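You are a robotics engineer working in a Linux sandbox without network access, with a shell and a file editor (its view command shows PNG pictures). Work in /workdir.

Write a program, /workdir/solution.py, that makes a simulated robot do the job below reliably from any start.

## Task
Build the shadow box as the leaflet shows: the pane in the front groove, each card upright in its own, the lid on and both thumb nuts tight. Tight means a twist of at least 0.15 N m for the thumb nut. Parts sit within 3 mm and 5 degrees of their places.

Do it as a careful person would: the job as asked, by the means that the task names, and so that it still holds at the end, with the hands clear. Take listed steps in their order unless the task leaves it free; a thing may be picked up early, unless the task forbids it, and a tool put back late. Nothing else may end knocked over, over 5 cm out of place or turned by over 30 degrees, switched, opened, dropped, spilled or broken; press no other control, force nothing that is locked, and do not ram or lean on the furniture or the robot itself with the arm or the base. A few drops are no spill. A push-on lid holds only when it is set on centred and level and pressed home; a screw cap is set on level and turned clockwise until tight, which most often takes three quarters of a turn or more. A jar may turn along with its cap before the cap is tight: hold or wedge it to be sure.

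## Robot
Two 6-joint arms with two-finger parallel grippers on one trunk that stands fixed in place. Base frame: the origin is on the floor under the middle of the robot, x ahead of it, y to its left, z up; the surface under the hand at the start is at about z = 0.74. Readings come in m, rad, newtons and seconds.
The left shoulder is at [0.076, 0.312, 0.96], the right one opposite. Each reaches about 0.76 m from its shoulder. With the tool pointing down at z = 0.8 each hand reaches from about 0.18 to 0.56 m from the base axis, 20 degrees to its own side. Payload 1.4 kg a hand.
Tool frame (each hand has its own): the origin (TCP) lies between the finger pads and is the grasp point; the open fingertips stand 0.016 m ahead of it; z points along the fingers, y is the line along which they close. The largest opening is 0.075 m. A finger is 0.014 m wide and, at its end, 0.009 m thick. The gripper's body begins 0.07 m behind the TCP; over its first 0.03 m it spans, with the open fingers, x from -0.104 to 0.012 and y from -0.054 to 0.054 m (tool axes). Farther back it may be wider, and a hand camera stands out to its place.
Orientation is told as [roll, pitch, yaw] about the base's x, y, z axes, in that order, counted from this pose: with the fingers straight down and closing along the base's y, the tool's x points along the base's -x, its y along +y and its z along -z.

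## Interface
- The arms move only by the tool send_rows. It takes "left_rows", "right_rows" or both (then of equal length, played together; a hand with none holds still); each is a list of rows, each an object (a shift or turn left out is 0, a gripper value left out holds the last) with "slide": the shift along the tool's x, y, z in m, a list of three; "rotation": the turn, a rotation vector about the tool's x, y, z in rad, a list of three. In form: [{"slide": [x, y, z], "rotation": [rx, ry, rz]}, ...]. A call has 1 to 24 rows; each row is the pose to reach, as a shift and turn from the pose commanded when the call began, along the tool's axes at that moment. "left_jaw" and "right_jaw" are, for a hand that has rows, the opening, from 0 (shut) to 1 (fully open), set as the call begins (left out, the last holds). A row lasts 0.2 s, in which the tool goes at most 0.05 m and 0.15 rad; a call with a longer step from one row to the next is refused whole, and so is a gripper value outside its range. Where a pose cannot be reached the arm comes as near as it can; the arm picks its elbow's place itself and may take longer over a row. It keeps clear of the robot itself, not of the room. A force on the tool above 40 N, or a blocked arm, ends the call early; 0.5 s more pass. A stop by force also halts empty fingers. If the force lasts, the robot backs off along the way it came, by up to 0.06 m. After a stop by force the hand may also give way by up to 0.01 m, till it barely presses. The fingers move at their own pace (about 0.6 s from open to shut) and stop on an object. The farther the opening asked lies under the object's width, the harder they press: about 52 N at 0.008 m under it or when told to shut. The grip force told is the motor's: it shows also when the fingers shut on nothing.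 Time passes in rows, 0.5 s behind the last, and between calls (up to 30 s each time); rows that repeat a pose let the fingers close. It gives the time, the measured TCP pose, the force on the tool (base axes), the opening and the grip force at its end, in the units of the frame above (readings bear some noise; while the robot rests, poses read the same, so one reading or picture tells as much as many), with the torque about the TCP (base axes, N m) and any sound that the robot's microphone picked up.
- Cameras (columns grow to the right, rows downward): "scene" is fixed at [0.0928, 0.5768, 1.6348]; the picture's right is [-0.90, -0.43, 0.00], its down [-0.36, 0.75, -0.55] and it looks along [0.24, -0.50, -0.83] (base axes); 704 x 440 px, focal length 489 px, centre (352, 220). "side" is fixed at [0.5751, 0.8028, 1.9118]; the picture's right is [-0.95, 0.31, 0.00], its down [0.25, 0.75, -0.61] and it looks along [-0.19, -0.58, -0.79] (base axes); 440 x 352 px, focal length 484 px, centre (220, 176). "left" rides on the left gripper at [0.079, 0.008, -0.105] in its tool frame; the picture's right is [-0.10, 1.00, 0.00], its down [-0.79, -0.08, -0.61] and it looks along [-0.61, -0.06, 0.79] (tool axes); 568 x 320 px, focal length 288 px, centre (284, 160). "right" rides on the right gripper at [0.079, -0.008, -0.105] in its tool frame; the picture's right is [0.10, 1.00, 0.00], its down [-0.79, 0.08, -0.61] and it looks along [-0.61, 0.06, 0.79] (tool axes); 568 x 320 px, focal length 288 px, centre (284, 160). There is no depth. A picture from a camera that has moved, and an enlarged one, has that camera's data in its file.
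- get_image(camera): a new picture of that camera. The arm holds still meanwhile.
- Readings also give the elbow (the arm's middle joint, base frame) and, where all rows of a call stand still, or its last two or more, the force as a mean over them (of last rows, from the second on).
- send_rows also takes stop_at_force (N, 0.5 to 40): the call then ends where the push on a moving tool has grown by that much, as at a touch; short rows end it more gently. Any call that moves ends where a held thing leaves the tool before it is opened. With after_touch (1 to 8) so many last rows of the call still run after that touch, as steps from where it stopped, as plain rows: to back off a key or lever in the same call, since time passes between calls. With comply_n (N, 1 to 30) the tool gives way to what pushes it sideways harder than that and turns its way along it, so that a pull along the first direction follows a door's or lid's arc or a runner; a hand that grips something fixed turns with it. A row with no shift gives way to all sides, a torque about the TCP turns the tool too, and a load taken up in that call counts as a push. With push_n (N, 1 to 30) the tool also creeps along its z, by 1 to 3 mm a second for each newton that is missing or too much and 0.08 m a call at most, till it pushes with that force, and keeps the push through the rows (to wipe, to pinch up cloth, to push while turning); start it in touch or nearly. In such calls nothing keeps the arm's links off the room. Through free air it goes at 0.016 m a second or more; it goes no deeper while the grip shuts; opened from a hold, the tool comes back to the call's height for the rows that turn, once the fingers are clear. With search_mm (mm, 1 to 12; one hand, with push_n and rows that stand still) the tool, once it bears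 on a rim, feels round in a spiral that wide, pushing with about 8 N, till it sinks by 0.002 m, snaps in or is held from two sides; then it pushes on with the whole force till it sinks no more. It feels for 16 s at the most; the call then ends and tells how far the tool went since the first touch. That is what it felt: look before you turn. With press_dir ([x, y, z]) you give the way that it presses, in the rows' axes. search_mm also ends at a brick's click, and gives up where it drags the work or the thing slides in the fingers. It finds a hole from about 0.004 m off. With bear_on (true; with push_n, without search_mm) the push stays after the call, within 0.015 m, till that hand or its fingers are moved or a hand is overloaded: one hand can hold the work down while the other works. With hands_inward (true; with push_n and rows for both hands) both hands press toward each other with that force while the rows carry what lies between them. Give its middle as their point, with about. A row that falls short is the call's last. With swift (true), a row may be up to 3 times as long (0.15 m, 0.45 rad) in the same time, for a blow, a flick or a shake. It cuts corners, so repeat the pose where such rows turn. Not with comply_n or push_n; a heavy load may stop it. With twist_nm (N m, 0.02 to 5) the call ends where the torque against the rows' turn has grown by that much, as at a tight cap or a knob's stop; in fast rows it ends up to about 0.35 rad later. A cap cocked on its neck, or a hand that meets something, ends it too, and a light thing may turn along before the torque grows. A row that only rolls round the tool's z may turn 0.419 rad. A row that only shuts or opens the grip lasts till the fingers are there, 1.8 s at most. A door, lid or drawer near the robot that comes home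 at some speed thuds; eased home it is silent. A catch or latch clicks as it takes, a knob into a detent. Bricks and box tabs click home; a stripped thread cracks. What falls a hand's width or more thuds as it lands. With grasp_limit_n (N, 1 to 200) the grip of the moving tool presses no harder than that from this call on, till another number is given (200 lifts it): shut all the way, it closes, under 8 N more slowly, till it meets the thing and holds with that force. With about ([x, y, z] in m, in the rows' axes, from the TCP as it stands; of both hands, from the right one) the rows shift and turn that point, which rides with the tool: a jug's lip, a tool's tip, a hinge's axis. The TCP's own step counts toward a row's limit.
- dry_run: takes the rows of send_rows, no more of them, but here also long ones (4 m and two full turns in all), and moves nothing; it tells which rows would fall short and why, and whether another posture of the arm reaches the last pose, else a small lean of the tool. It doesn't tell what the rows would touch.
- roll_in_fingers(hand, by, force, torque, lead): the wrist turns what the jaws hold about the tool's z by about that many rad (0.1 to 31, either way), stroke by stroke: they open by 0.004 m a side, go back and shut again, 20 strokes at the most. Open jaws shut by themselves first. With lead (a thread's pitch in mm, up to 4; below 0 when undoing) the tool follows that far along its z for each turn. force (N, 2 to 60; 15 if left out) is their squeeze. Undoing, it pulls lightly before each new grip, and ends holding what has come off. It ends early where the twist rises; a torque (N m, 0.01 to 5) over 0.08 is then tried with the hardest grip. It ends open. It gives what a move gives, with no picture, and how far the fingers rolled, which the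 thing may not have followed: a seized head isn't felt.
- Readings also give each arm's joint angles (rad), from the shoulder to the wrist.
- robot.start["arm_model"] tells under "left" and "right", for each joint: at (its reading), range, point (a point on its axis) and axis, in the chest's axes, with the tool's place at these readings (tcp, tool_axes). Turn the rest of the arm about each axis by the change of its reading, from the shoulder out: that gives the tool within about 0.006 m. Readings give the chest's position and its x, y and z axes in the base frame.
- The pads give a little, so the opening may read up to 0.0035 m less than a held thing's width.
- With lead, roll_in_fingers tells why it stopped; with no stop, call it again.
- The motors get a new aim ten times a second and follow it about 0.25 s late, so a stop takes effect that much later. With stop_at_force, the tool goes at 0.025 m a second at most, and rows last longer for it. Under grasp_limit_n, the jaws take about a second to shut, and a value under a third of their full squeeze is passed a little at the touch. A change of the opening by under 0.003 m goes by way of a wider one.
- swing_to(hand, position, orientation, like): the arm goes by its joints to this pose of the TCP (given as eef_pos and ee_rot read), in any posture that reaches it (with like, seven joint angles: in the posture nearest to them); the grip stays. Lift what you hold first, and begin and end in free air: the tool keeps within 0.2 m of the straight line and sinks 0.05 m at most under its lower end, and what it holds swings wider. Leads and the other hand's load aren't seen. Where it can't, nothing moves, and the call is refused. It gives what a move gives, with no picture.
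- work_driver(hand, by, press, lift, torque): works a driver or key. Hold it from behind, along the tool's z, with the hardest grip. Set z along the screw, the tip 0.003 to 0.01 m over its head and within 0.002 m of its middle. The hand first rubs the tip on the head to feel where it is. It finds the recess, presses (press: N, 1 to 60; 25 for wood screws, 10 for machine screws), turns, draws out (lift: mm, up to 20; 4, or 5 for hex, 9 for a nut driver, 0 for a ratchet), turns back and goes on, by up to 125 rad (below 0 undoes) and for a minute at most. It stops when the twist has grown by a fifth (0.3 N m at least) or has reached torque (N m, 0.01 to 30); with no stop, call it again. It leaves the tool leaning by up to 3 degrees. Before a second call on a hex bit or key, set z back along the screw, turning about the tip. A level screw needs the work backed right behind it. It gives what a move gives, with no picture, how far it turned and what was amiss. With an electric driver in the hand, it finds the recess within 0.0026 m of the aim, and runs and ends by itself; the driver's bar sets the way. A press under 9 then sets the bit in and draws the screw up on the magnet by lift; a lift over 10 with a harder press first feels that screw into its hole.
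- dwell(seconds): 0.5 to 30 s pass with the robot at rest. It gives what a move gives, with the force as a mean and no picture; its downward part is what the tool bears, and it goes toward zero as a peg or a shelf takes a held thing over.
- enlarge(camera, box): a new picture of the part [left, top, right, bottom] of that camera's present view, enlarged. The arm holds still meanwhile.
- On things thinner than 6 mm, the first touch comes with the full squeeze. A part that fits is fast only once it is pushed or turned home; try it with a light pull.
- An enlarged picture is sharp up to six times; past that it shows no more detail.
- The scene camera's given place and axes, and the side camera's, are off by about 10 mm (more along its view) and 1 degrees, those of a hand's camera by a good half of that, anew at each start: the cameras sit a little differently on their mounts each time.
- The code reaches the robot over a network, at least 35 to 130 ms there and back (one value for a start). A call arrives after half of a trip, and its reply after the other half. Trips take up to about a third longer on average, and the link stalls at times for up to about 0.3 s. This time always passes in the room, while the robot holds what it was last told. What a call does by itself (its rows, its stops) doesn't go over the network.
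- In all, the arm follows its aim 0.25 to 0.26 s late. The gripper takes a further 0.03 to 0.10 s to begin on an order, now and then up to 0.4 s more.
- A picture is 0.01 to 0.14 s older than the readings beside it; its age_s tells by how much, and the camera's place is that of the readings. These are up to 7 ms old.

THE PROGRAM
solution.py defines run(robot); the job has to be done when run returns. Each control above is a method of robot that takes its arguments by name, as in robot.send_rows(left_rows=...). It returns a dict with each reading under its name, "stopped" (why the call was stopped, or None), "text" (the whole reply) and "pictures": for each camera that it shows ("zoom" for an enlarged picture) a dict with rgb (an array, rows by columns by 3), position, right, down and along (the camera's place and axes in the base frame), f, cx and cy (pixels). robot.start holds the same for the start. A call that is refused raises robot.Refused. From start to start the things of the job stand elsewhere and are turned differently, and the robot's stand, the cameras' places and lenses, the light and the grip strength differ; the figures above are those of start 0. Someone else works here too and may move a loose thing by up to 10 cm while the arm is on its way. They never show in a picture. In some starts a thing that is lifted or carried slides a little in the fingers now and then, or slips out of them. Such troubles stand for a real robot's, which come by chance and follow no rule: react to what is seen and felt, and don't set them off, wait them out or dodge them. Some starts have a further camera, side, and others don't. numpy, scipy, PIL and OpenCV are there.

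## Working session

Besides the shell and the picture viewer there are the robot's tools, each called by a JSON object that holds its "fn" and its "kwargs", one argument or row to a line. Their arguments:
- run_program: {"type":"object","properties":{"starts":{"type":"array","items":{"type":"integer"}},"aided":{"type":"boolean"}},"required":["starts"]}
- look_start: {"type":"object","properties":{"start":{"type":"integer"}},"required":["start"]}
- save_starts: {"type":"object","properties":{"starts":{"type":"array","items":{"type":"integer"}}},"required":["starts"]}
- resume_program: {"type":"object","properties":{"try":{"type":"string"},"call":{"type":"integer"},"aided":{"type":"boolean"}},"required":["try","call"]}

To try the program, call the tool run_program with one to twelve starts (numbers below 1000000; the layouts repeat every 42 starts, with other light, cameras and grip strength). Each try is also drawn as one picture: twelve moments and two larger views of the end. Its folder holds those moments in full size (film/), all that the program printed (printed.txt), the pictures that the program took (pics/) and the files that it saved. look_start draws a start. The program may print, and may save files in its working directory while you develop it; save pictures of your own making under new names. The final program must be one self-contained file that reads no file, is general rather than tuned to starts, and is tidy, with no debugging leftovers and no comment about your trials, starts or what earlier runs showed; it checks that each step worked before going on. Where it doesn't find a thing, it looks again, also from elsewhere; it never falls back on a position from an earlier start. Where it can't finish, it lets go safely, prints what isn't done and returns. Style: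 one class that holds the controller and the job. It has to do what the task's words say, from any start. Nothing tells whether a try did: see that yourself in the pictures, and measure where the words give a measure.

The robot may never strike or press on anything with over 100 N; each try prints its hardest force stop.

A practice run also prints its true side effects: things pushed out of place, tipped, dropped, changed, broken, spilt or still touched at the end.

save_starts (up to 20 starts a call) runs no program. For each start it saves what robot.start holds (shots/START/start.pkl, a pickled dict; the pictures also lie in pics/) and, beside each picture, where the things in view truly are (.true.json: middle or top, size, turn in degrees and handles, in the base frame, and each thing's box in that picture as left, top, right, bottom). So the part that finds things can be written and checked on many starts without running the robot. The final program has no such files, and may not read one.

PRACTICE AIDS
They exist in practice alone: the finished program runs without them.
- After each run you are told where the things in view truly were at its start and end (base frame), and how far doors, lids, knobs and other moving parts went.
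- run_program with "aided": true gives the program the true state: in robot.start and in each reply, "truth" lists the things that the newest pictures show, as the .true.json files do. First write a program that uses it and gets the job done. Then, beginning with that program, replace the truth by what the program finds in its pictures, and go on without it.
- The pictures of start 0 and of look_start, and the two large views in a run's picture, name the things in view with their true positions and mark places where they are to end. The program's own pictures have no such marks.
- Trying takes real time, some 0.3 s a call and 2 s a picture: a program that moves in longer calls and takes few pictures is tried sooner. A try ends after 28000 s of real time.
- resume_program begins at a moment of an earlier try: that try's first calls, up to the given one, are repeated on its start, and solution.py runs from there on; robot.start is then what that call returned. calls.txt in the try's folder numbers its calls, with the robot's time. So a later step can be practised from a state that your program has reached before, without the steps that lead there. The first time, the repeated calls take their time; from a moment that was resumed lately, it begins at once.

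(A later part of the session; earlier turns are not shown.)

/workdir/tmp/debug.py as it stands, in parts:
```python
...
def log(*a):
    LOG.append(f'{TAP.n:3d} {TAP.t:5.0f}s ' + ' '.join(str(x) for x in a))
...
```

{"fn": "run_program", "kwargs": {
  "starts": [0,1,3,8,11,16],
  "aided": true
}}

```text
start 0: the program ran to its end; ended at 542 s after 330 calls; force stops 0; side effects: none; picture: runs/019_start0/film.png
truly, at the start (base frame, m): box frame middle [0.474, 0.015, 0.808], turned 128.0 degrees; front pane middle [0.363, -0.227, 0.796], turned -91.0 degrees; snow card middle [0.453, 0.22, 0.796], turned -87.0 degrees; fir card middle [0.411, -0.227, 0.796], turned -91.0 degrees; village card middle [0.405, 0.217, 0.796], turned -87.0 degrees; hill card middle [0.459, -0.228, 0.796], turned -91.0 degrees; mountain card middle [0.501, 0.222, 0.796], turned -87.0 degrees; sky card middle [0.507, -0.229, 0.796], turned -91.0 degrees; backing card middle [0.549, 0.225, 0.796], turned -87.0 degrees; frame lid middle [0.288, 0.184, 0.753], turned -95.0 degrees; thumb nut middle [0.337, -0.088, 0.747], turned 95.0 degrees; thumb nut middle [0.305, -0.281, 0.747], turned -4.0 degrees; ribbon reel middle [0.335, 0.555, 0.749], turned -80.0 degrees; red mailer right inner wall middle [0.343, 0.685, 0.741], turned to -0.0 degrees (shut 90.0, open 0.0); card holder middle [0.435, -0.228, 0.754], turned -91.0 degrees; red mailer right wall top middle [0.343, 0.715, 0.741], turned to -0.0 degrees (shut 90.0, open 0.0)
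truly, at the end (base frame, m): box frame middle [0.429, 0.034, 0.808], turned 92.0 degrees; front pane middle [0.471, 0.035, 0.808], turned -88.0 degrees; snow card middle [0.459, 0.035, 0.808], turned -88.0 degrees; fir card middle [0.447, 0.034, 0.808], turned -88.0 degrees; village card middle [0.435, 0.035, 0.808], turned -88.0 degrees; hill card middle [0.423, 0.033, 0.808], turned -88.0 degrees; mountain card middle [0.411, 0.034, 0.808], turned -88.0 degrees; sky card middle [0.4, 0.034, 0.808], turned -88.0 degrees; backing card middle [0.388, 0.034, 0.808], turned -88.0 degrees; frame lid middle [0.288, 0.184, 0.753], turned -95.0 degrees; thumb nut middle [0.337, -0.088, 0.747], turned 95.0 degrees; thumb nut middle [0.305, -0.281, 0.747], turned -4.0 degrees; card holder middle [0.435, -0.228, 0.754], turned -91.0 degrees; card holder middle [0.477, 0.221, 0.754], turned -87.0 degrees; ribbon reel middle [0.335, 0.555, 0.749], turned -80.0 degrees
truly, parts that move: red mailer right inner wall turns from 90 (shut) to 0 (open) degrees: -0 at the start, -0 to -0 on the way, -0 at the end; red mailer right wall top turns from 90 (shut) to 0 (open) degrees: -0 at the start, -0 to -0 on the way, -0 at the end
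Stopped: the lid could not be picked up. Not done: lid, first nut, second nut.

start 1: the program ran to its end; ended at 527 s after 322 calls; force stops 0; side effects: none; picture: runs/019_start1/film.png
truly, at the start (base frame, m): box frame middle [0.434, -0.051, 0.808], turned 159.0 degrees; front pane middle [0.318, -0.272, 0.796], turned -94.0 degrees; snow card middle [0.44, 0.175, 0.796], turned -87.0 degrees; fir card middle [0.366, -0.276, 0.796], turned -94.0 degrees; village card middle [0.392, 0.173, 0.796], turned -87.0 degrees; hill card middle [0.414, -0.279, 0.796], turned -94.0 degrees; mountain card middle [0.488, 0.178, 0.796], turned -87.0 degrees; sky card middle [0.462, -0.282, 0.796], turned -94.0 degrees; backing card middle [0.536, 0.18, 0.796], turned -87.0 degrees; frame lid middle [0.236, 0.252, 0.753], turned -97.0 degrees; thumb nut middle [0.248, -0.152, 0.747], turned -2.0 degrees; thumb nut middle [0.252, -0.235, 0.747], turned 62.0 degrees; card holder middle [0.39, -0.277, 0.754], turned -94.0 degrees; card holder middle [0.464, 0.177, 0.754], turned -87.0 degrees; shadow box leaflet middle [0.699, -0.012, 0.873], turned -95.0 degrees
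truly, at the end (base frame, m): box frame middle [0.297, 0.02, 0.808], turned 105.0 degrees; front pane middle [0.337, 0.032, 0.808], turned -75.0 degrees; snow card middle [0.326, 0.029, 0.808], turned -74.0 degrees; fir card middle [0.314, 0.026, 0.808], turned -75.0 degrees; village card middle [0.303, 0.022, 0.808], turned -75.0 degrees; hill card middle [0.291, 0.019, 0.808], turned 105.0 degrees; mountain card middle [0.28, 0.016, 0.808], turned -75.0 degrees; sky card middle [0.268, 0.013, 0.808], turned 106.0 degrees; backing card middle [0.256, 0.009, 0.808], turned -75.0 degrees; frame lid middle [0.298, 0.021, 0.872], turned 105.0 degrees; thumb nut middle [0.248, -0.152, 0.747], turned -2.0 degrees; thumb nut middle [0.252, -0.235, 0.747], turned 62.0 degrees; card holder middle [0.39, -0.277, 0.754], turned -94.0 degrees; card holder middle [0.463, 0.177, 0.754], turned -87.0 degrees; ribbon reel middle [0.285, 0.555, 0.749], turned -80.0 degrees
truly, parts that move: red mailer right inner wall turns from 90 (shut) to 0 (open) degrees: -0 at the start, -0 to -0 on the way, -0 at the end
Stopped: the right camera finds no place to look from. Not done: first nut, second nut.

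start 3: the program ran to its end; ended at 496 s after 303 calls; force stops 0; side effects: none; picture: runs/019_start3/film.png
truly, at the start (base frame, m): box frame middle [0.556, -0.142, 0.808], turned -8.0 degrees; front pane middle [0.412, -0.344, 0.796], turned -106.0 degrees; snow card middle [0.488, 0.087, 0.796], turned -86.0 degrees; fir card middle [0.458, -0.357, 0.796], turned -106.0 degrees; village card middle [0.44, 0.083, 0.796], turned -86.0 degrees; hill card middle [0.504, -0.371, 0.796], turned -106.0 degrees; mountain card middle [0.536, 0.09, 0.796], turned -86.0 degrees; sky card middle [0.55, -0.384, 0.796], turned -106.0 degrees; backing card middle [0.584, 0.093, 0.796], turned -86.0 degrees; frame lid middle [0.339, 0.089, 0.753], turned -91.0 degrees; thumb nut middle [0.372, -0.177, 0.747], turned 91.0 degrees; thumb nut middle [0.35, -0.292, 0.747], turned 100.0 degrees; ribbon reel middle [0.385, 0.455, 0.749], turned -80.0 degrees; red mailer right inner wall middle [0.393, 0.585, 0.741], turned to -0.0 degrees (shut 90.0, open 0.0); card holder middle [0.481, -0.364, 0.754], turned -106.0 degrees; red mailer right wall top middle [0.393, 0.615, 0.741], turned to -0.0 degrees (shut 90.0, open 0.0)
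truly, at the end (base frame, m): box frame middle [0.456, -0.095, 0.808], turned -45.0 degrees; front pane middle [0.427, -0.126, 0.808], turned -44.0 degrees; snow card middle [0.435, -0.117, 0.808], turned -45.0 degrees; fir card middle [0.444, -0.108, 0.808], turned 136.0 degrees; village card middle [0.452, -0.1, 0.808], turned -45.0 degrees; hill card middle [0.461, -0.091, 0.808], turned 136.0 degrees; mountain card middle [0.469, -0.083, 0.808], turned -44.0 degrees; sky card middle [0.477, -0.074, 0.808], turned 135.0 degrees; backing card middle [0.486, -0.066, 0.808], turned -45.0 degrees; frame lid middle [0.339, 0.089, 0.753], turned -91.0 degrees; thumb nut middle [0.372, -0.177, 0.747], turned 91.0 degrees; thumb nut middle [0.35, -0.292, 0.747], turned 100.0 degrees; card holder middle [0.481, -0.364, 0.754], turned -105.0 degrees; card holder middle [0.51, 0.089, 0.754], turned -64.0 degrees
truly, parts that move: red mailer right inner wall turns from 90 (shut) to 0 (open) degrees: -0 at the start, -0 to -0 on the way, -0 at the end; red mailer right wall top turns from 90 (shut) to 0 (open) degrees: -0 at the start, -0 to -0 on the way, -0 at the end
Stopped: the left camera finds no place to look from. Not done: lid, first nut, second nut.

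start 8: the program ran to its end; ended at 514 s after 318 calls; force stops 0; side effects: none; picture: runs/019_start8/film.png
truly, at the start (base frame, m): box frame middle [0.464, -0.136, 0.808], turned 59.0 degrees; front pane middle [0.393, -0.437, 0.796], turned -79.0 degrees; snow card middle [0.442, 0.081, 0.796], turned -77.0 degrees; fir card middle [0.44, -0.429, 0.796], turned -79.0 degrees; village card middle [0.395, 0.07, 0.796], turned -77.0 degrees; hill card middle [0.488, -0.42, 0.796], turned -79.0 degrees; mountain card middle [0.489, 0.092, 0.796], turned -77.0 degrees; sky card middle [0.535, -0.411, 0.796], turned -79.0 degrees; backing card middle [0.535, 0.103, 0.796], turned -77.0 degrees; frame lid middle [0.275, 0.093, 0.753], turned -86.0 degrees; thumb nut middle [0.238, -0.314, 0.747], turned 65.0 degrees; thumb nut middle [0.409, -0.297, 0.747], turned -137.0 degrees; ribbon reel middle [0.335, 0.405, 0.749], turned -80.0 degrees; red mailer right inner wall middle [0.343, 0.535, 0.741], turned to -0.0 degrees (shut 90.0, open 0.0); red mailer right wall top middle [0.343, 0.565, 0.741], turned to -0.0 degrees (shut 90.0, open 0.0); red mailer right outer wall middle [0.343, 0.596, 0.741], turned to -0.0 degrees (shut 90.0, open 0.0)
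truly, at the end (base frame, m): box frame middle [0.34, -0.113, 0.808], turned 103.0 degrees; front pane middle [0.381, -0.103, 0.808], turned 103.0 degrees; snow card middle [0.37, -0.106, 0.808], turned -77.0 degrees; fir card middle [0.357, -0.108, 0.808], turned -77.0 degrees; village card middle [0.346, -0.111, 0.808], turned -77.0 degrees; hill card middle [0.334, -0.114, 0.808], turned 103.0 degrees; mountain card middle [0.323, -0.117, 0.808], turned -77.0 degrees; sky card middle [0.311, -0.119, 0.808], turned 103.0 degrees; backing card middle [0.299, -0.122, 0.808], turned -78.0 degrees; frame lid middle [0.275, 0.093, 0.753], turned -86.0 degrees; thumb nut middle [0.238, -0.314, 0.747], turned 65.0 degrees; thumb nut middle [0.409, -0.297, 0.747], turned -137.0 degrees; ribbon reel middle [0.335, 0.405, 0.749], turned -80.0 degrees; card holder middle [0.463, -0.424, 0.754], turned -79.0 degrees; red mailer right inner wall middle [0.343, 0.535, 0.741], turned to -0.0 degrees (shut 90.0, open 0.0); red mailer right wall top middle [0.343, 0.565, 0.741], turned to -0.0 degrees (shut 90.0, open 0.0)
truly, parts that move: red mailer right inner wall turns from 90 (shut) to 0 (open) degrees: -0 at the start, -0 to -0 on the way, -0 at the end; red mailer right wall top turns from 90 (shut) to 0 (open) degrees: -0 at the start, -0 to -0 on the way, -0 at the end; red mailer right outer wall turns from 90 (shut) to 0 (open) degrees: -0 at the start, -0 to -0 on the way, -0 at the end
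Stopped: the pane does not sit in its groove. Not done: pane, lid, first nut, second nut.

start 11: the program ran to its end; ended at 655 s after 400 calls; force stops 0; side effects: none; picture: runs/019_start11/film.png
truly, at the start (base frame, m): box frame middle [0.472, 0.048, 0.808], turned 174.0 degrees; front pane middle [0.395, -0.215, 0.796], turned -64.0 degrees; snow card middle [0.482, 0.246, 0.796], turned -94.0 degrees; fir card middle [0.439, -0.195, 0.796], turned -64.0 degrees; village card middle [0.434, 0.249, 0.796], turned -94.0 degrees; hill card middle [0.482, -0.174, 0.796], turned -64.0 degrees; mountain card middle [0.53, 0.243, 0.796], turned -94.0 degrees; sky card middle [0.525, -0.153, 0.796], turned -64.0 degrees; backing card middle [0.578, 0.239, 0.796], turned -94.0 degrees; frame lid middle [0.285, 0.159, 0.753], turned -83.0 degrees; thumb nut middle [0.311, -0.069, 0.747], turned -23.0 degrees; thumb nut middle [0.246, -0.256, 0.747], turned 83.0 degrees; ribbon reel middle [0.335, 0.555, 0.749], turned -80.0 degrees; card holder middle [0.46, -0.184, 0.754], turned -64.0 degrees; red mailer right inner wall middle [0.343, 0.685, 0.741], turned to -0.0 degrees (shut 90.0, open 0.0); red mailer right wall top middle [0.343, 0.715, 0.741], turned to -0.0 degrees (shut 90.0, open 0.0)
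truly, at the end (base frame, m): box frame middle [0.43, 0.017, 0.808], turned 91.0 degrees; front pane middle [0.472, 0.018, 0.808], turned -90.0 degrees; snow card middle [0.461, 0.017, 0.808], turned -89.0 degrees; fir card middle [0.448, 0.018, 0.808], turned -89.0 degrees; village card middle [0.436, 0.017, 0.808], turned -89.0 degrees; hill card middle [0.424, 0.018, 0.808], turned -89.0 degrees; mountain card middle [0.412, 0.017, 0.808], turned -89.0 degrees; sky card middle [0.4, 0.018, 0.808], turned 90.0 degrees; backing card middle [0.388, 0.018, 0.808], turned -89.0 degrees; frame lid middle [0.43, 0.016, 0.872], turned -89.0 degrees; thumb nut middle [0.311, -0.069, 0.747], turned -23.0 degrees; thumb nut middle [0.246, -0.256, 0.747], turned 83.0 degrees; card holder middle [0.468, 0.244, 0.754], turned -79.0 degrees; card holder middle [0.46, -0.184, 0.754], turned -64.0 degrees; ribbon reel middle [0.335, 0.555, 0.749], turned -80.0 degrees
truly, parts that move: red mailer right inner wall turns from 90 (shut) to 0 (open) degrees: -0 at the start, -0 to -0 on the way, -0 at the end; red mailer right wall top turns from 90 (shut) to 0 (open) degrees: -0 at the start, -0 to -0 on the way, -0 at the end
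Stopped: the right camera finds no place to look from. Not done: first nut, second nut.

start 16: the program ran to its end; ended at 369 s after 200 calls; force stops 0; side effects: none; picture: runs/019_start16/film.png
truly, at the start (base frame, m): box frame middle [0.294, -0.062, 0.808], turned 164.0 degrees; front pane middle [0.342, -0.267, 0.796], turned -119.0 degrees; snow card middle [0.449, 0.21, 0.796], turned -126.0 degrees; fir card middle [0.384, -0.29, 0.796], turned -119.0 degrees; village card middle [0.41, 0.238, 0.796], turned -126.0 degrees; hill card middle [0.426, -0.314, 0.796], turned -119.0 degrees; mountain card middle [0.488, 0.182, 0.796], turned -126.0 degrees; sky card middle [0.468, -0.337, 0.796], turned -119.0 degrees; backing card middle [0.527, 0.154, 0.796], turned -126.0 degrees; frame lid middle [0.278, 0.138, 0.753], turned -98.0 degrees; thumb nut middle [0.231, -0.211, 0.747], turned 86.0 degrees; thumb nut middle [0.21, -0.331, 0.747], turned 153.0 degrees; card holder middle [0.405, -0.302, 0.754], turned -119.0 degrees; card holder middle [0.469, 0.196, 0.754], turned -126.0 degrees; shadow box leaflet middle [0.697, -0.145, 0.873], turned -97.0 degrees
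truly, at the end (base frame, m): box frame middle [0.294, -0.062, 0.808], turned 164.0 degrees; front pane middle [0.342, -0.266, 0.796], turned -120.0 degrees; snow card middle [0.449, 0.21, 0.796], turned -126.0 degrees; fir card middle [0.384, -0.29, 0.796], turned -120.0 degrees; village card middle [0.295, -0.056, 0.808], turned 164.0 degrees; hill card middle [0.292, -0.068, 0.808], turned -16.0 degrees; mountain card middle [0.288, -0.08, 0.808], turned 164.0 degrees; sky card middle [0.285, -0.091, 0.808], turned 164.0 degrees; backing card middle [0.282, -0.103, 0.808], turned 164.0 degrees; frame lid middle [0.278, 0.138, 0.753], turned -98.0 degrees; thumb nut middle [0.231, -0.211, 0.747], turned 86.0 degrees; thumb nut middle [0.21, -0.331, 0.747], turned 153.0 degrees; card holder middle [0.405, -0.302, 0.754], turned -120.0 degrees; ribbon reel middle [0.285, 0.505, 0.749], turned -80.0 degrees; card holder middle [0.469, 0.196, 0.754], turned -126.0 degrees; red mailer right inner wall middle [0.293, 0.635, 0.741], turned to -0.0 degrees (shut 90.0, open 0.0)
truly, parts that move: red mailer right inner wall turns from 90 (shut) to 0 (open) degrees: -0 at the start, -0 to -0 on the way, -0 at the end
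Stopped: the village does not sit in its groove. Not done: village, fir, snow, pane, lid, first nut, second nut.
```

```bash
cd /workdir; cat > tmp/key.sh <<'E'
#!/bin/bash
# key.sh run start : key lines
grep -v "  find \|    slide \|    travel \|ALIGN True\|grasped True\|SEEK .* True" /workdir/runs/$1_start$2/log.txt | cut -c1-${3:-170}
E
chmod +x tmp/key.sh; for s in 0 1 3 8 11 16; do echo "=== $s"; tmp/key.sh 019 $s | grep "SHOVE\|shoved\|INSPECT\|False\|  ! \|HUNT\|^.*cal \|end real" | cut -c1-125| sed 's/ box \[.*//' ; done
```

```text
=== 0
 44    61s cal 7 of 14 [-0.8 -0.1 0.0 -1.4 -1.8 4.6] [-1.7 0.1 -0.2 0.6 -0.3 -0.0]
 44    61s cal 13 of 14 [-0.7 0.2 -0.2 -1.7 -1.7 4.4] [-1.8 0.5 -0.5 0.7 -0.5 0.1]
 45    61s SHOVE
 59   120s   ! send_rows | right hand out of reach, approached as far as the arm can: row 1 (row 1: the arm can't take that p
 61   122s   shoved, off [5.4 3.2 0.7][0.4 -0.2 0.5] err [8.2 -8.8 2.7] -1.5 tilt 0
 90   160s   INSPECT backing [1.3 -0.0 0.4] true [-1.4 1.0 0.0] yaw -88.0 tilt 0
122   214s   INSPECT sky [0.4 0.1 0.2] true [-1.0 0.0 0.0] yaw -88.0 tilt 0
149   260s   INSPECT mountain [0.5 0.0 0.6] true [-0.6 0.0 0.0] yaw -88.0 tilt 0
177   302s   INSPECT hill [0.7 0.2 0.6] true [0.8 -0.0 0.0] yaw -88.0 tilt 0
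206   353s   INSPECT village [0.1 -0.3 0.3] true [-0.8 0.0 0.0] yaw -88.0 tilt 0
235   400s   INSPECT fir [0.1 0.1 0.4] true [0.6 -0.0 0.0] yaw -88.0 tilt 0
268   451s   INSPECT snow [0.4 -0.1 1.2] true [0.0 0.0 0.0] yaw -88.0 tilt 0
298   500s   INSPECT pane [0.6 0.1 0.8] true [0.5 0.0 0.0] yaw -88.0 tilt 0
303   510s   ! send_rows | left hand out of reach, approached as far as the arm can: row 1 (row 1: the arm would meet the rob
304   512s   grasped False w 44.2
309   516s   ! send_rows | left hand out of reach, approached as far as the arm can: row 1 (row 1: the arm would meet the rob
310   518s   grasped False w 44.2
315   523s   ! send_rows | left hand out of reach, approached as far as the arm can: row 1 (row 1: the arm would meet the rob
316   524s   grasped False w 44.2
321   529s   ! send_rows | left hand out of reach, approached as far as the arm can: row 1 (row 1: the arm would meet the rob
322   530s   grasped False w 44.2
327   535s   ! send_rows | left hand out of reach, approached as far as the arm can: row 1 (row 1: the arm would meet the rob
328   536s   grasped False w 44.2
330   542s end real 1174s cpu 223s
=== 1
 44    54s cal 13 of 14 [-1.4 -0.1 0.4 -0.3 -0.5 -0.6] [0.7 0.4 -0.7 -1.4 0.3 -0.3]
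 44    54s cal 14 of 14 [-1.3 -0.0 0.4 -0.3 -0.5 -0.6] [0.6 0.5 -0.4 -1.5 0.3 -0.3]
 45    54s SHOVE
 62   128s   shoved, off [-0.6 -18.5 1.2][0.3 -0.3 1.3] err [1.4 4.1 3.2] 1.3 tilt 0
 89   165s   INSPECT backing [0.5 -0.3 0.3] true [0.0 -0.4 0.0] yaw -75.0 tilt 0
120   210s   INSPECT sky [0.7 -0.1 0.0] true [0.7 -0.2 0.0] yaw 106.0 tilt 0
150   250s   INSPECT mountain [0.7 -0.1 0.3] true [-0.5 0.5 0.0] yaw -75.0 tilt 0
179   298s   INSPECT hill [0.8 -0.1 0.2] true [0.6 0.1 0.0] yaw 105.0 tilt 0
205   338s   INSPECT village [2.2 -0.3 -0.1] true [-0.4 0.3 0.0] yaw -75.0 tilt 0
232   382s   INSPECT fir [1.1 -0.1 0.2] true [-1.4 -0.0 0.0] yaw -75.0 tilt 0
267   431s   INSPECT snow [0.4 0.0 0.3] true [-1.2 0.3 0.0] yaw -74.0 tilt 0
296   477s   INSPECT pane [0.7 -0.4 0.5] true [-1.2 -0.3 0.0] yaw -75.0 tilt 0
320   514s   INSPECT lid [0.1 -0.1 0.1] true [-0.7 1.2 0.0] yaw 105.0 tilt 0
322   527s end real 1137s cpu 229s
=== 3
 44    55s cal 12 of 14 [-0.5 0.0 0.3 0.4 0.2 -4.3] [-1.0 0.2 -0.6 -0.1 -3.2 -1.9]
 44    55s cal 13 of 14 [-0.6 -0.0 0.4 0.3 0.0 -4.3] [-0.9 0.2 -0.6 0.0 -3.2 -1.9]
 45    55s SHOVE village holder [-0.4 -5.5 0.0][0.0 0.0 25.0]
 58   105s   shoved, off [-1.1 1.9 0.2][-0.7 1.1 -1.6] err [-1.8 6.1 0.2] 0.6 tilt 0
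 58   105s SHOVE
 74   134s   shoved, off [-6.9 4.2 2.0][0.5 0.3 0.6] err [1.9 2.2 4.0] 0.6 tilt 0
103   175s   INSPECT backing [1.0 0.5 0.5] true [0.7 -0.3 0.0] yaw -45.0 tilt 0
132   215s   INSPECT sky [0.5 -0.1 0.2] true [0.0 0.3 0.0] yaw 136.0 tilt 0
161   257s   INSPECT mountain [0.6 -0.0 0.1] true [0.7 -0.3 0.0] yaw -44.0 tilt 0
189   299s   INSPECT hill [0.7 0.2 0.4] true [-0.7 -0.4 0.0] yaw 136.0 tilt 0
218   343s   INSPECT village [0.4 0.0 0.4] true [0.7 -0.4 0.0] yaw -44.0 tilt 0
244   384s   INSPECT fir [0.6 -0.2 0.5] true [-0.7 -0.3 0.0] yaw 136.0 tilt 0
273   429s   INSPECT snow [0.6 0.2 0.3] true [0.7 -0.4 0.0] yaw -45.0 tilt 0
301   487s   INSPECT pane [0.7 1.7 2.0] true [1.4 -0.4 0.0] yaw -44.0 tilt 0
303   496s end real 1104s cpu 206s
=== 8
 44    54s cal 14 of 14 [0.6 0.5 -0.7 -1.5 -1.1 -2.0] [-0.6 -0.0 0.1 -0.0 1.0 -2.5]
 44    54s cal 14 of 14 [0.7 0.6 -0.7 -1.6 -1.0 -1.9] [-0.5 0.1 0.0 -0.0 1.0 -2.4]
 45    54s SHOVE
 61   115s   shoved, off [-2.1 -18.5 3.2][0.3 -0.5 -3.0] err [-1.1 -4.6 5.2] -1.0 tilt 0
 97   158s   INSPECT backing [0.5 0.2 0.5] true [-0.5 0.0 0.0] yaw -78.0 tilt 0
126   199s   INSPECT sky [0.5 0.0 0.3] true [0.7 -0.4 0.0] yaw 103.0 tilt 0
156   241s   INSPECT mountain [0.3 -0.1 0.1] true [0.1 0.5 0.0] yaw -77.0 tilt 0
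186   290s   INSPECT hill [0.6 -0.1 0.3] true [0.4 0.1 0.0] yaw 103.0 tilt 0
216   335s   INSPECT village [0.0 0.0 0.2] true [-0.6 0.3 0.0] yaw -77.0 tilt 0
246   380s   INSPECT fir [1.2 -0.3 0.2] true [-0.1 -0.5 0.0] yaw -77.0 tilt 0
272   424s   INSPECT snow [0.3 0.1 0.1] true [-0.3 -0.2 0.0] yaw -77.0 tilt 0
300   473s   INSPECT pane [0.9 11.7 12.6] true [0.5 -0.2 0.0] yaw 103.0 tilt 0
306   484s   INSPECT pane [1.0 11.2 12.1] true [0.5 -0.2 0.0] yaw 103.0 tilt 0
312   495s   INSPECT pane [0.7 10.9 11.5] true [0.5 -0.2 0.0] yaw 103.0 tilt 0
318   514s end real 1130s cpu 219s
=== 11
 44    60s cal 14 of 14 [-1.6 -0.1 0.3 -0.7 -1.4 -1.2] [0.4 0.3 -0.5 -1.6 0.4 0.3]
 44    60s cal 14 of 14 [-1.6 -0.1 0.3 -0.7 -1.4 -1.3] [0.5 0.4 -0.5 -1.6 0.5 0.3]
 45    60s SHOVE village holder [2.4 -43.9 0.0][0.0 0.0 15.0]
 60   110s   shoved, off [1.1 6.6 1.4][0.0 -0.3 0.1] err [2.9 6.1 1.4] -0.1 tilt 0
 60   110s SHOVE
 79   149s   shoved, off [15.4 3.1 0.0][0.5 0.4 1.7] err [6.4 3.9 2.0] -0.3 tilt 0
 79   149s SHOVE
 96   175s   shoved, off [2.3 3.6 1.8][0.5 0.4 1.1] err [7.0 5.7 3.8] 1.1 tilt 0
126   219s   INSPECT backing [0.8 0.0 0.4] true [-1.0 1.0 0.0] yaw -90.0 tilt 0
159   272s   INSPECT sky [0.8 0.0 0.2] true [1.0 0.0 0.0] yaw 90.0 tilt 0
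187   314s   INSPECT mountain [0.3 0.1 0.1] true [0.0 0.0 0.0] yaw -90.0 tilt 0
215   356s   INSPECT hill [0.8 0.1 0.3] true [-1.0 1.0 0.0] yaw -89.0 tilt 0
242   398s   INSPECT village [0.5 -0.1 -0.1] true [1.0 0.0 0.0] yaw -89.0 tilt 0
273   442s   INSPECT fir [0.3 -0.1 0.1] true [-0.7 0.0 0.0] yaw -89.0 tilt 0
300   485s   INSPECT snow [0.1 -0.3 0.1] true [0.5 -0.0 0.0] yaw -89.0 tilt 0
303   494s   SEEK pane holder False
303   494s HUNT pane holder
309   502s   grasped False w 74.6
311   511s   ! send_rows | left hand out of reach, approached as far as the arm can: row 14 (row 14: the arm would meet the o
318   520s   ! send_rows | left hand out of reach, approached as far as the arm can: row 5 (row 5: the arm would meet the oth
338   547s   INSPECT pane [0.5 -0.3 -0.1] true [-0.3 0.0 0.0] yaw -90.0 tilt 0
361   586s   SEEK box False
361   586s   ALIGN False [1.9 0.0 -0.6][-0.4 -0.5 0.3] mid believed [1.8 0.1 -0.6] true [-1.0 1.0 0.0] tilt 0
376   616s   ! send_rows | stopped in row 4 (left hand): the force on the tool changed by as much as was asked; the commanded
398   645s   INSPECT lid [0.2 -0.1 0.0] true [-1.0 0.0 0.0] yaw -89.0 tilt 0
400   655s end real 1346s cpu 270s
=== 16
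 45    61s cal 10 of 14 [0.6 0.1 -0.1 -3.0 -1.2 -0.9] [-1.6 -0.3 0.3 -0.2 -0.7 -3.4]
 45    61s cal 10 of 14 [0.5 0.2 -0.1 -3.1 -1.2 -1.2] [-1.7 -0.2 0.4 -0.3 -0.6 -3.5]
 73   126s   INSPECT backing [0.1 0.5 0.6] true [0.2 0.7 0.0] yaw 164.0 tilt 0
102   174s   INSPECT sky [1.3 -0.1 -0.0] true [0.7 0.4 0.0] yaw 164.0 tilt 0
128   217s   INSPECT mountain [0.7 -0.7 -0.6] true [0.8 1.0 0.0] yaw 164.0 tilt 0
153   257s   INSPECT hill [2.0 -0.5 -0.2] true [-0.3 -0.3 0.0] yaw -16.0 tilt 0
182   319s   INSPECT village [0.4 4.9 5.2] true [0.7 -0.0 0.0] yaw 164.0 tilt 0
188   334s   INSPECT village [0.1 4.9 5.1] true [0.7 -0.0 0.0] yaw 164.0 tilt 0
194   348s   INSPECT village [0.5 5.0 5.1] true [0.7 -0.0 0.0] yaw 164.0 tilt 0
200   369s end real 853s cpu 178s
```

```bash
cd /workdir; sed -n '/before lid/,$p' runs/019_start0/log.txt | head -14 | cut -c1-420; echo; grep -A16 "SHOVE" runs/019_start0/log.txt | cut -c1-330 | tail -14; echo;  sed -n '/before pane/,/GRASP lid/p' runs/019_start11/log.txt | head -26 | cut -c1-330
```

```text
298   500s ==  before lid real 1126s cpu 219s
299   506s     travel r [0.434 -0.174 0.999] left [-4.3 1.9 3.3] room 0.24 free 100 w 74.7
299   506s GRASP lid left [0 5 25] tilt -20
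300   508s     travel l [0.286 0.178 0.824] left [-0.2 1.2 0.0] room 0.58 free 16 w 44.2
301   508s   find lid [301] share 0.65 n 183 [0.7 -4.0 -3.7][-0.8 -0.4 -0.3] 0.1s
302   509s     slide l [3.4 1.4 -34.8] left [0.1 0.6 1.0][-0.1 -0.2 0.1] F [0.3 0.3 1.7] w 44.2
303   510s   ! send_rows | left hand out of reach, approached as far as the arm can: row 1 (row 1: the arm would meet the robot's body; short by 0.008 m and 0.0 rad)
303   510s     slide l [0.3 0.6 -25.0] left [6.6 0.5 19.2][-0.1 -0.3 0.1] F [-0.7 -0.5 1.5] w 44.2
304   512s     slide l [0.0 0.0 55.0] left [-0.4 0.3 -1.9][-0.0 0.4 -0.2] F [0.1 0.1 -1.6] w 44.2
304   512s   grasped False w 44.2
305   513s     travel r [0.434 -0.174 0.999] left [-2.8 1.3 2.8] room 0.24 free 100 w 74.7
305   513s GRASP lid left [0 5 25] tilt -20
306   514s     travel l [0.290 0.178 0.820] left [1.3 0.3 -0.7] room 0.58 free 16 w 44.2
307   514s   find lid [307] share 0.67 n 186 [0.4 0.3 0.0][0.1 -0.1 -0.0] 0.2s

 47   102s   find box [47] share 0.72 n 375 [0.0 0.5 -0.2][0.3 -0.3 -0.3] 0.2s
 48   104s     slide r [1.1 2.1 -31.6] left [-1.4 -1.8 0.5][0.0 -0.2 -0.2] F [0.9 0.1 1.0] w 49.9
 49   106s     slide r [0.6 2.1 -24.5] left [-1.3 -1.2 1.6][0.0 -0.2 -0.2] F [-0.2 1.2 0.8] w 49.9
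 50   107s     slide r [0.2 1.8 -1.6] left [-1.3 -0.9 -1.1][0.2 -0.3 -0.2] F [-2.3 -0.5 0.1] w 49.9
 51   108s   grasped True w 5.8
 52   110s     slide r [0.0 0.0 12.0] left [1.6 -3.2 -6.8][1.3 0.6 0.2] F [-3.6 -3.0 -9.2] w 5.8
 53   113s     slide r [-48.3 46.7 7.6] left [4.7 -1.3 -6.7][1.4 1.1 0.7] F [-3.5 -6.2 -10.3] w 5.8
 54   114s     slide r [1.5 -4.8 -5.4] left [3.9 -1.7 1.4][0.3 0.5 0.7] F [0.5 7.5 0.9] w 5.9
 55   115s     slide r [1.7 -3.9 -1.4] left [3.7 -1.1 0.9][0.2 0.7 0.6] F [0.9 9.1 2.6] w 5.9
 56   116s     slide r [1.2 -3.6 -0.9] left [3.3 -1.5 1.4][0.1 0.8 0.6] F [1.3 8.0 2.1] w 5.9
 57   117s     slide r [1.5 -3.3 -1.4] left [3.0 -1.3 1.4][0.1 0.8 0.4] F [2.7 7.8 3.2] w 5.9
 58   118s     slide r [1.3 -3.0 -1.4] left [2.8 -0.7 1.2][0.2 0.9 0.2] F [-0.6 9.0 2.4] w 5.8
 59   120s   ! send_rows | right hand out of reach, approached as far as the arm can: row 1 (row 1: the arm can't take that pose from this posture; short by 0.0 m and 0.052 rad)
 60   122s     slide r [0.0 0.0 55.0] left [-13.5 10.8 2.5][-1.2 -0.6 -0.8] F [-2.0 -2.2 -1.2] w 49.6

300   485s ==  before pane real 1039s cpu 205s
301   491s     travel r [0.228 -0.135 1.039] left [-0.6 -1.7 -0.6] room 0.62 free 37 w 74.8
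301   491s GRASP pane left [-11 0 98] tilt -42
302   494s     travel l [0.403 -0.200 0.902] left [2.7 -0.7 -0.5] room 0.39 free 9 w 33.7
303   494s   find pane holder [303] share 0.00 n 0 [0.0 0.0 0.0][0.0 0.0 0.0] 0.0s
303   494s   find pane holder [303] share 0.06 n 1 [12.5 -10.7 -2.9][0.4 0.5 3.0] 0.2s
303   494s   find pane holder [303] share 0.04 n 3 [11.5 -85.7 -3.4][0.2 0.6 -34.2] 0.3s
303   494s   find pane holder [303] share 0.04 n 3 [11.4 -85.8 -3.5][0.2 0.6 -34.2] 0.1s
303   494s   SEEK pane holder False
303   494s HUNT pane holder
304   498s     travel l [0.200 0.200 1.000] left [-2.4 0.8 1.9] room 0.04 free 100 w 74.6
307   502s     travel r [0.200 -0.200 1.000] left [1.2 -0.5 -1.2] room 0.02 free 100 w 74.8
309   502s   find pane holder [306, 309] share 0.54 n 562 [-1.1 -7.4 -1.6][-0.2 0.7 -0.1] 1.2s
309   502s   find pane holder [306] share 0.71 n 317 [-1.0 -7.3 -2.2][-0.1 0.4 0.1] 0.2s
309   502s   find pane holder [309] share 0.52 n 313 [0.4 -6.0 -6.8][-2.0 0.8 -0.3] 0.2s
309   502s   SEEK pane holder True
309   502s   grasped False w 74.6
310   507s     travel r [0.228 -0.135 1.039] left [-0.9 1.5 0.1] room 0.62 free 38 w 74.8
310   507s GRASP pane left [-11 0 98] tilt -42
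311   511s   ! send_rows | left hand out of reach, approached as far as the arm can: row 14 (row 14: the arm would meet the other arm; short by 0.008 m and 0.017 rad)
311   511s     travel l [0.397 -0.203 0.901] left [1.1 -10.1 -4.7] room 0.38 free 8 w 34.6
312   511s   find pane holder [312] share 0.28 n 14 [5.2 -3.2 0.9][0.6 -0.3 0.4] 0.1s
312   511s   find pane holder [312] share 0.62 n 31 [3.4 6.8 2.2][0.6 -0.4 0.5] 0.3s
313   513s     slide l [7.6 -10.7 -34.5] left [2.4 1.1 -1.1][-0.1 0.3 -0.0] F [3.2 -4.0 -0.2] w 34.6
314   515s     slide l [-0.1 2.7 -24.8] left [3.2 1.2 1.9][-0.1 0.5 -0.2] F [1.0 -1.6 0.6] w 34.6
315   516s     slide l [0.6 1.5 -3.6] left [1.7 1.3 1.0][-0.1 0.4 -0.1] F [-0.5 1.0 -0.2] w 34.6
```

```bash
cd /workdir; python -c "
import cv2,numpy as np
ims=[cv2.imread('runs/019_start'+f) for f in ['8/f299_pane.jpg','8/f300_pane.jpg','16/f181_village.jpg','16/f182_village.jpg','11/f303_paneholder.jpg','11/f360_box.jpg']]
cv2.imwrite('tmp/a.png',np.vstack([np.hstack(ims[i:i+2]) for i in (0,2,4)]))"
```

```text
(no output)
```

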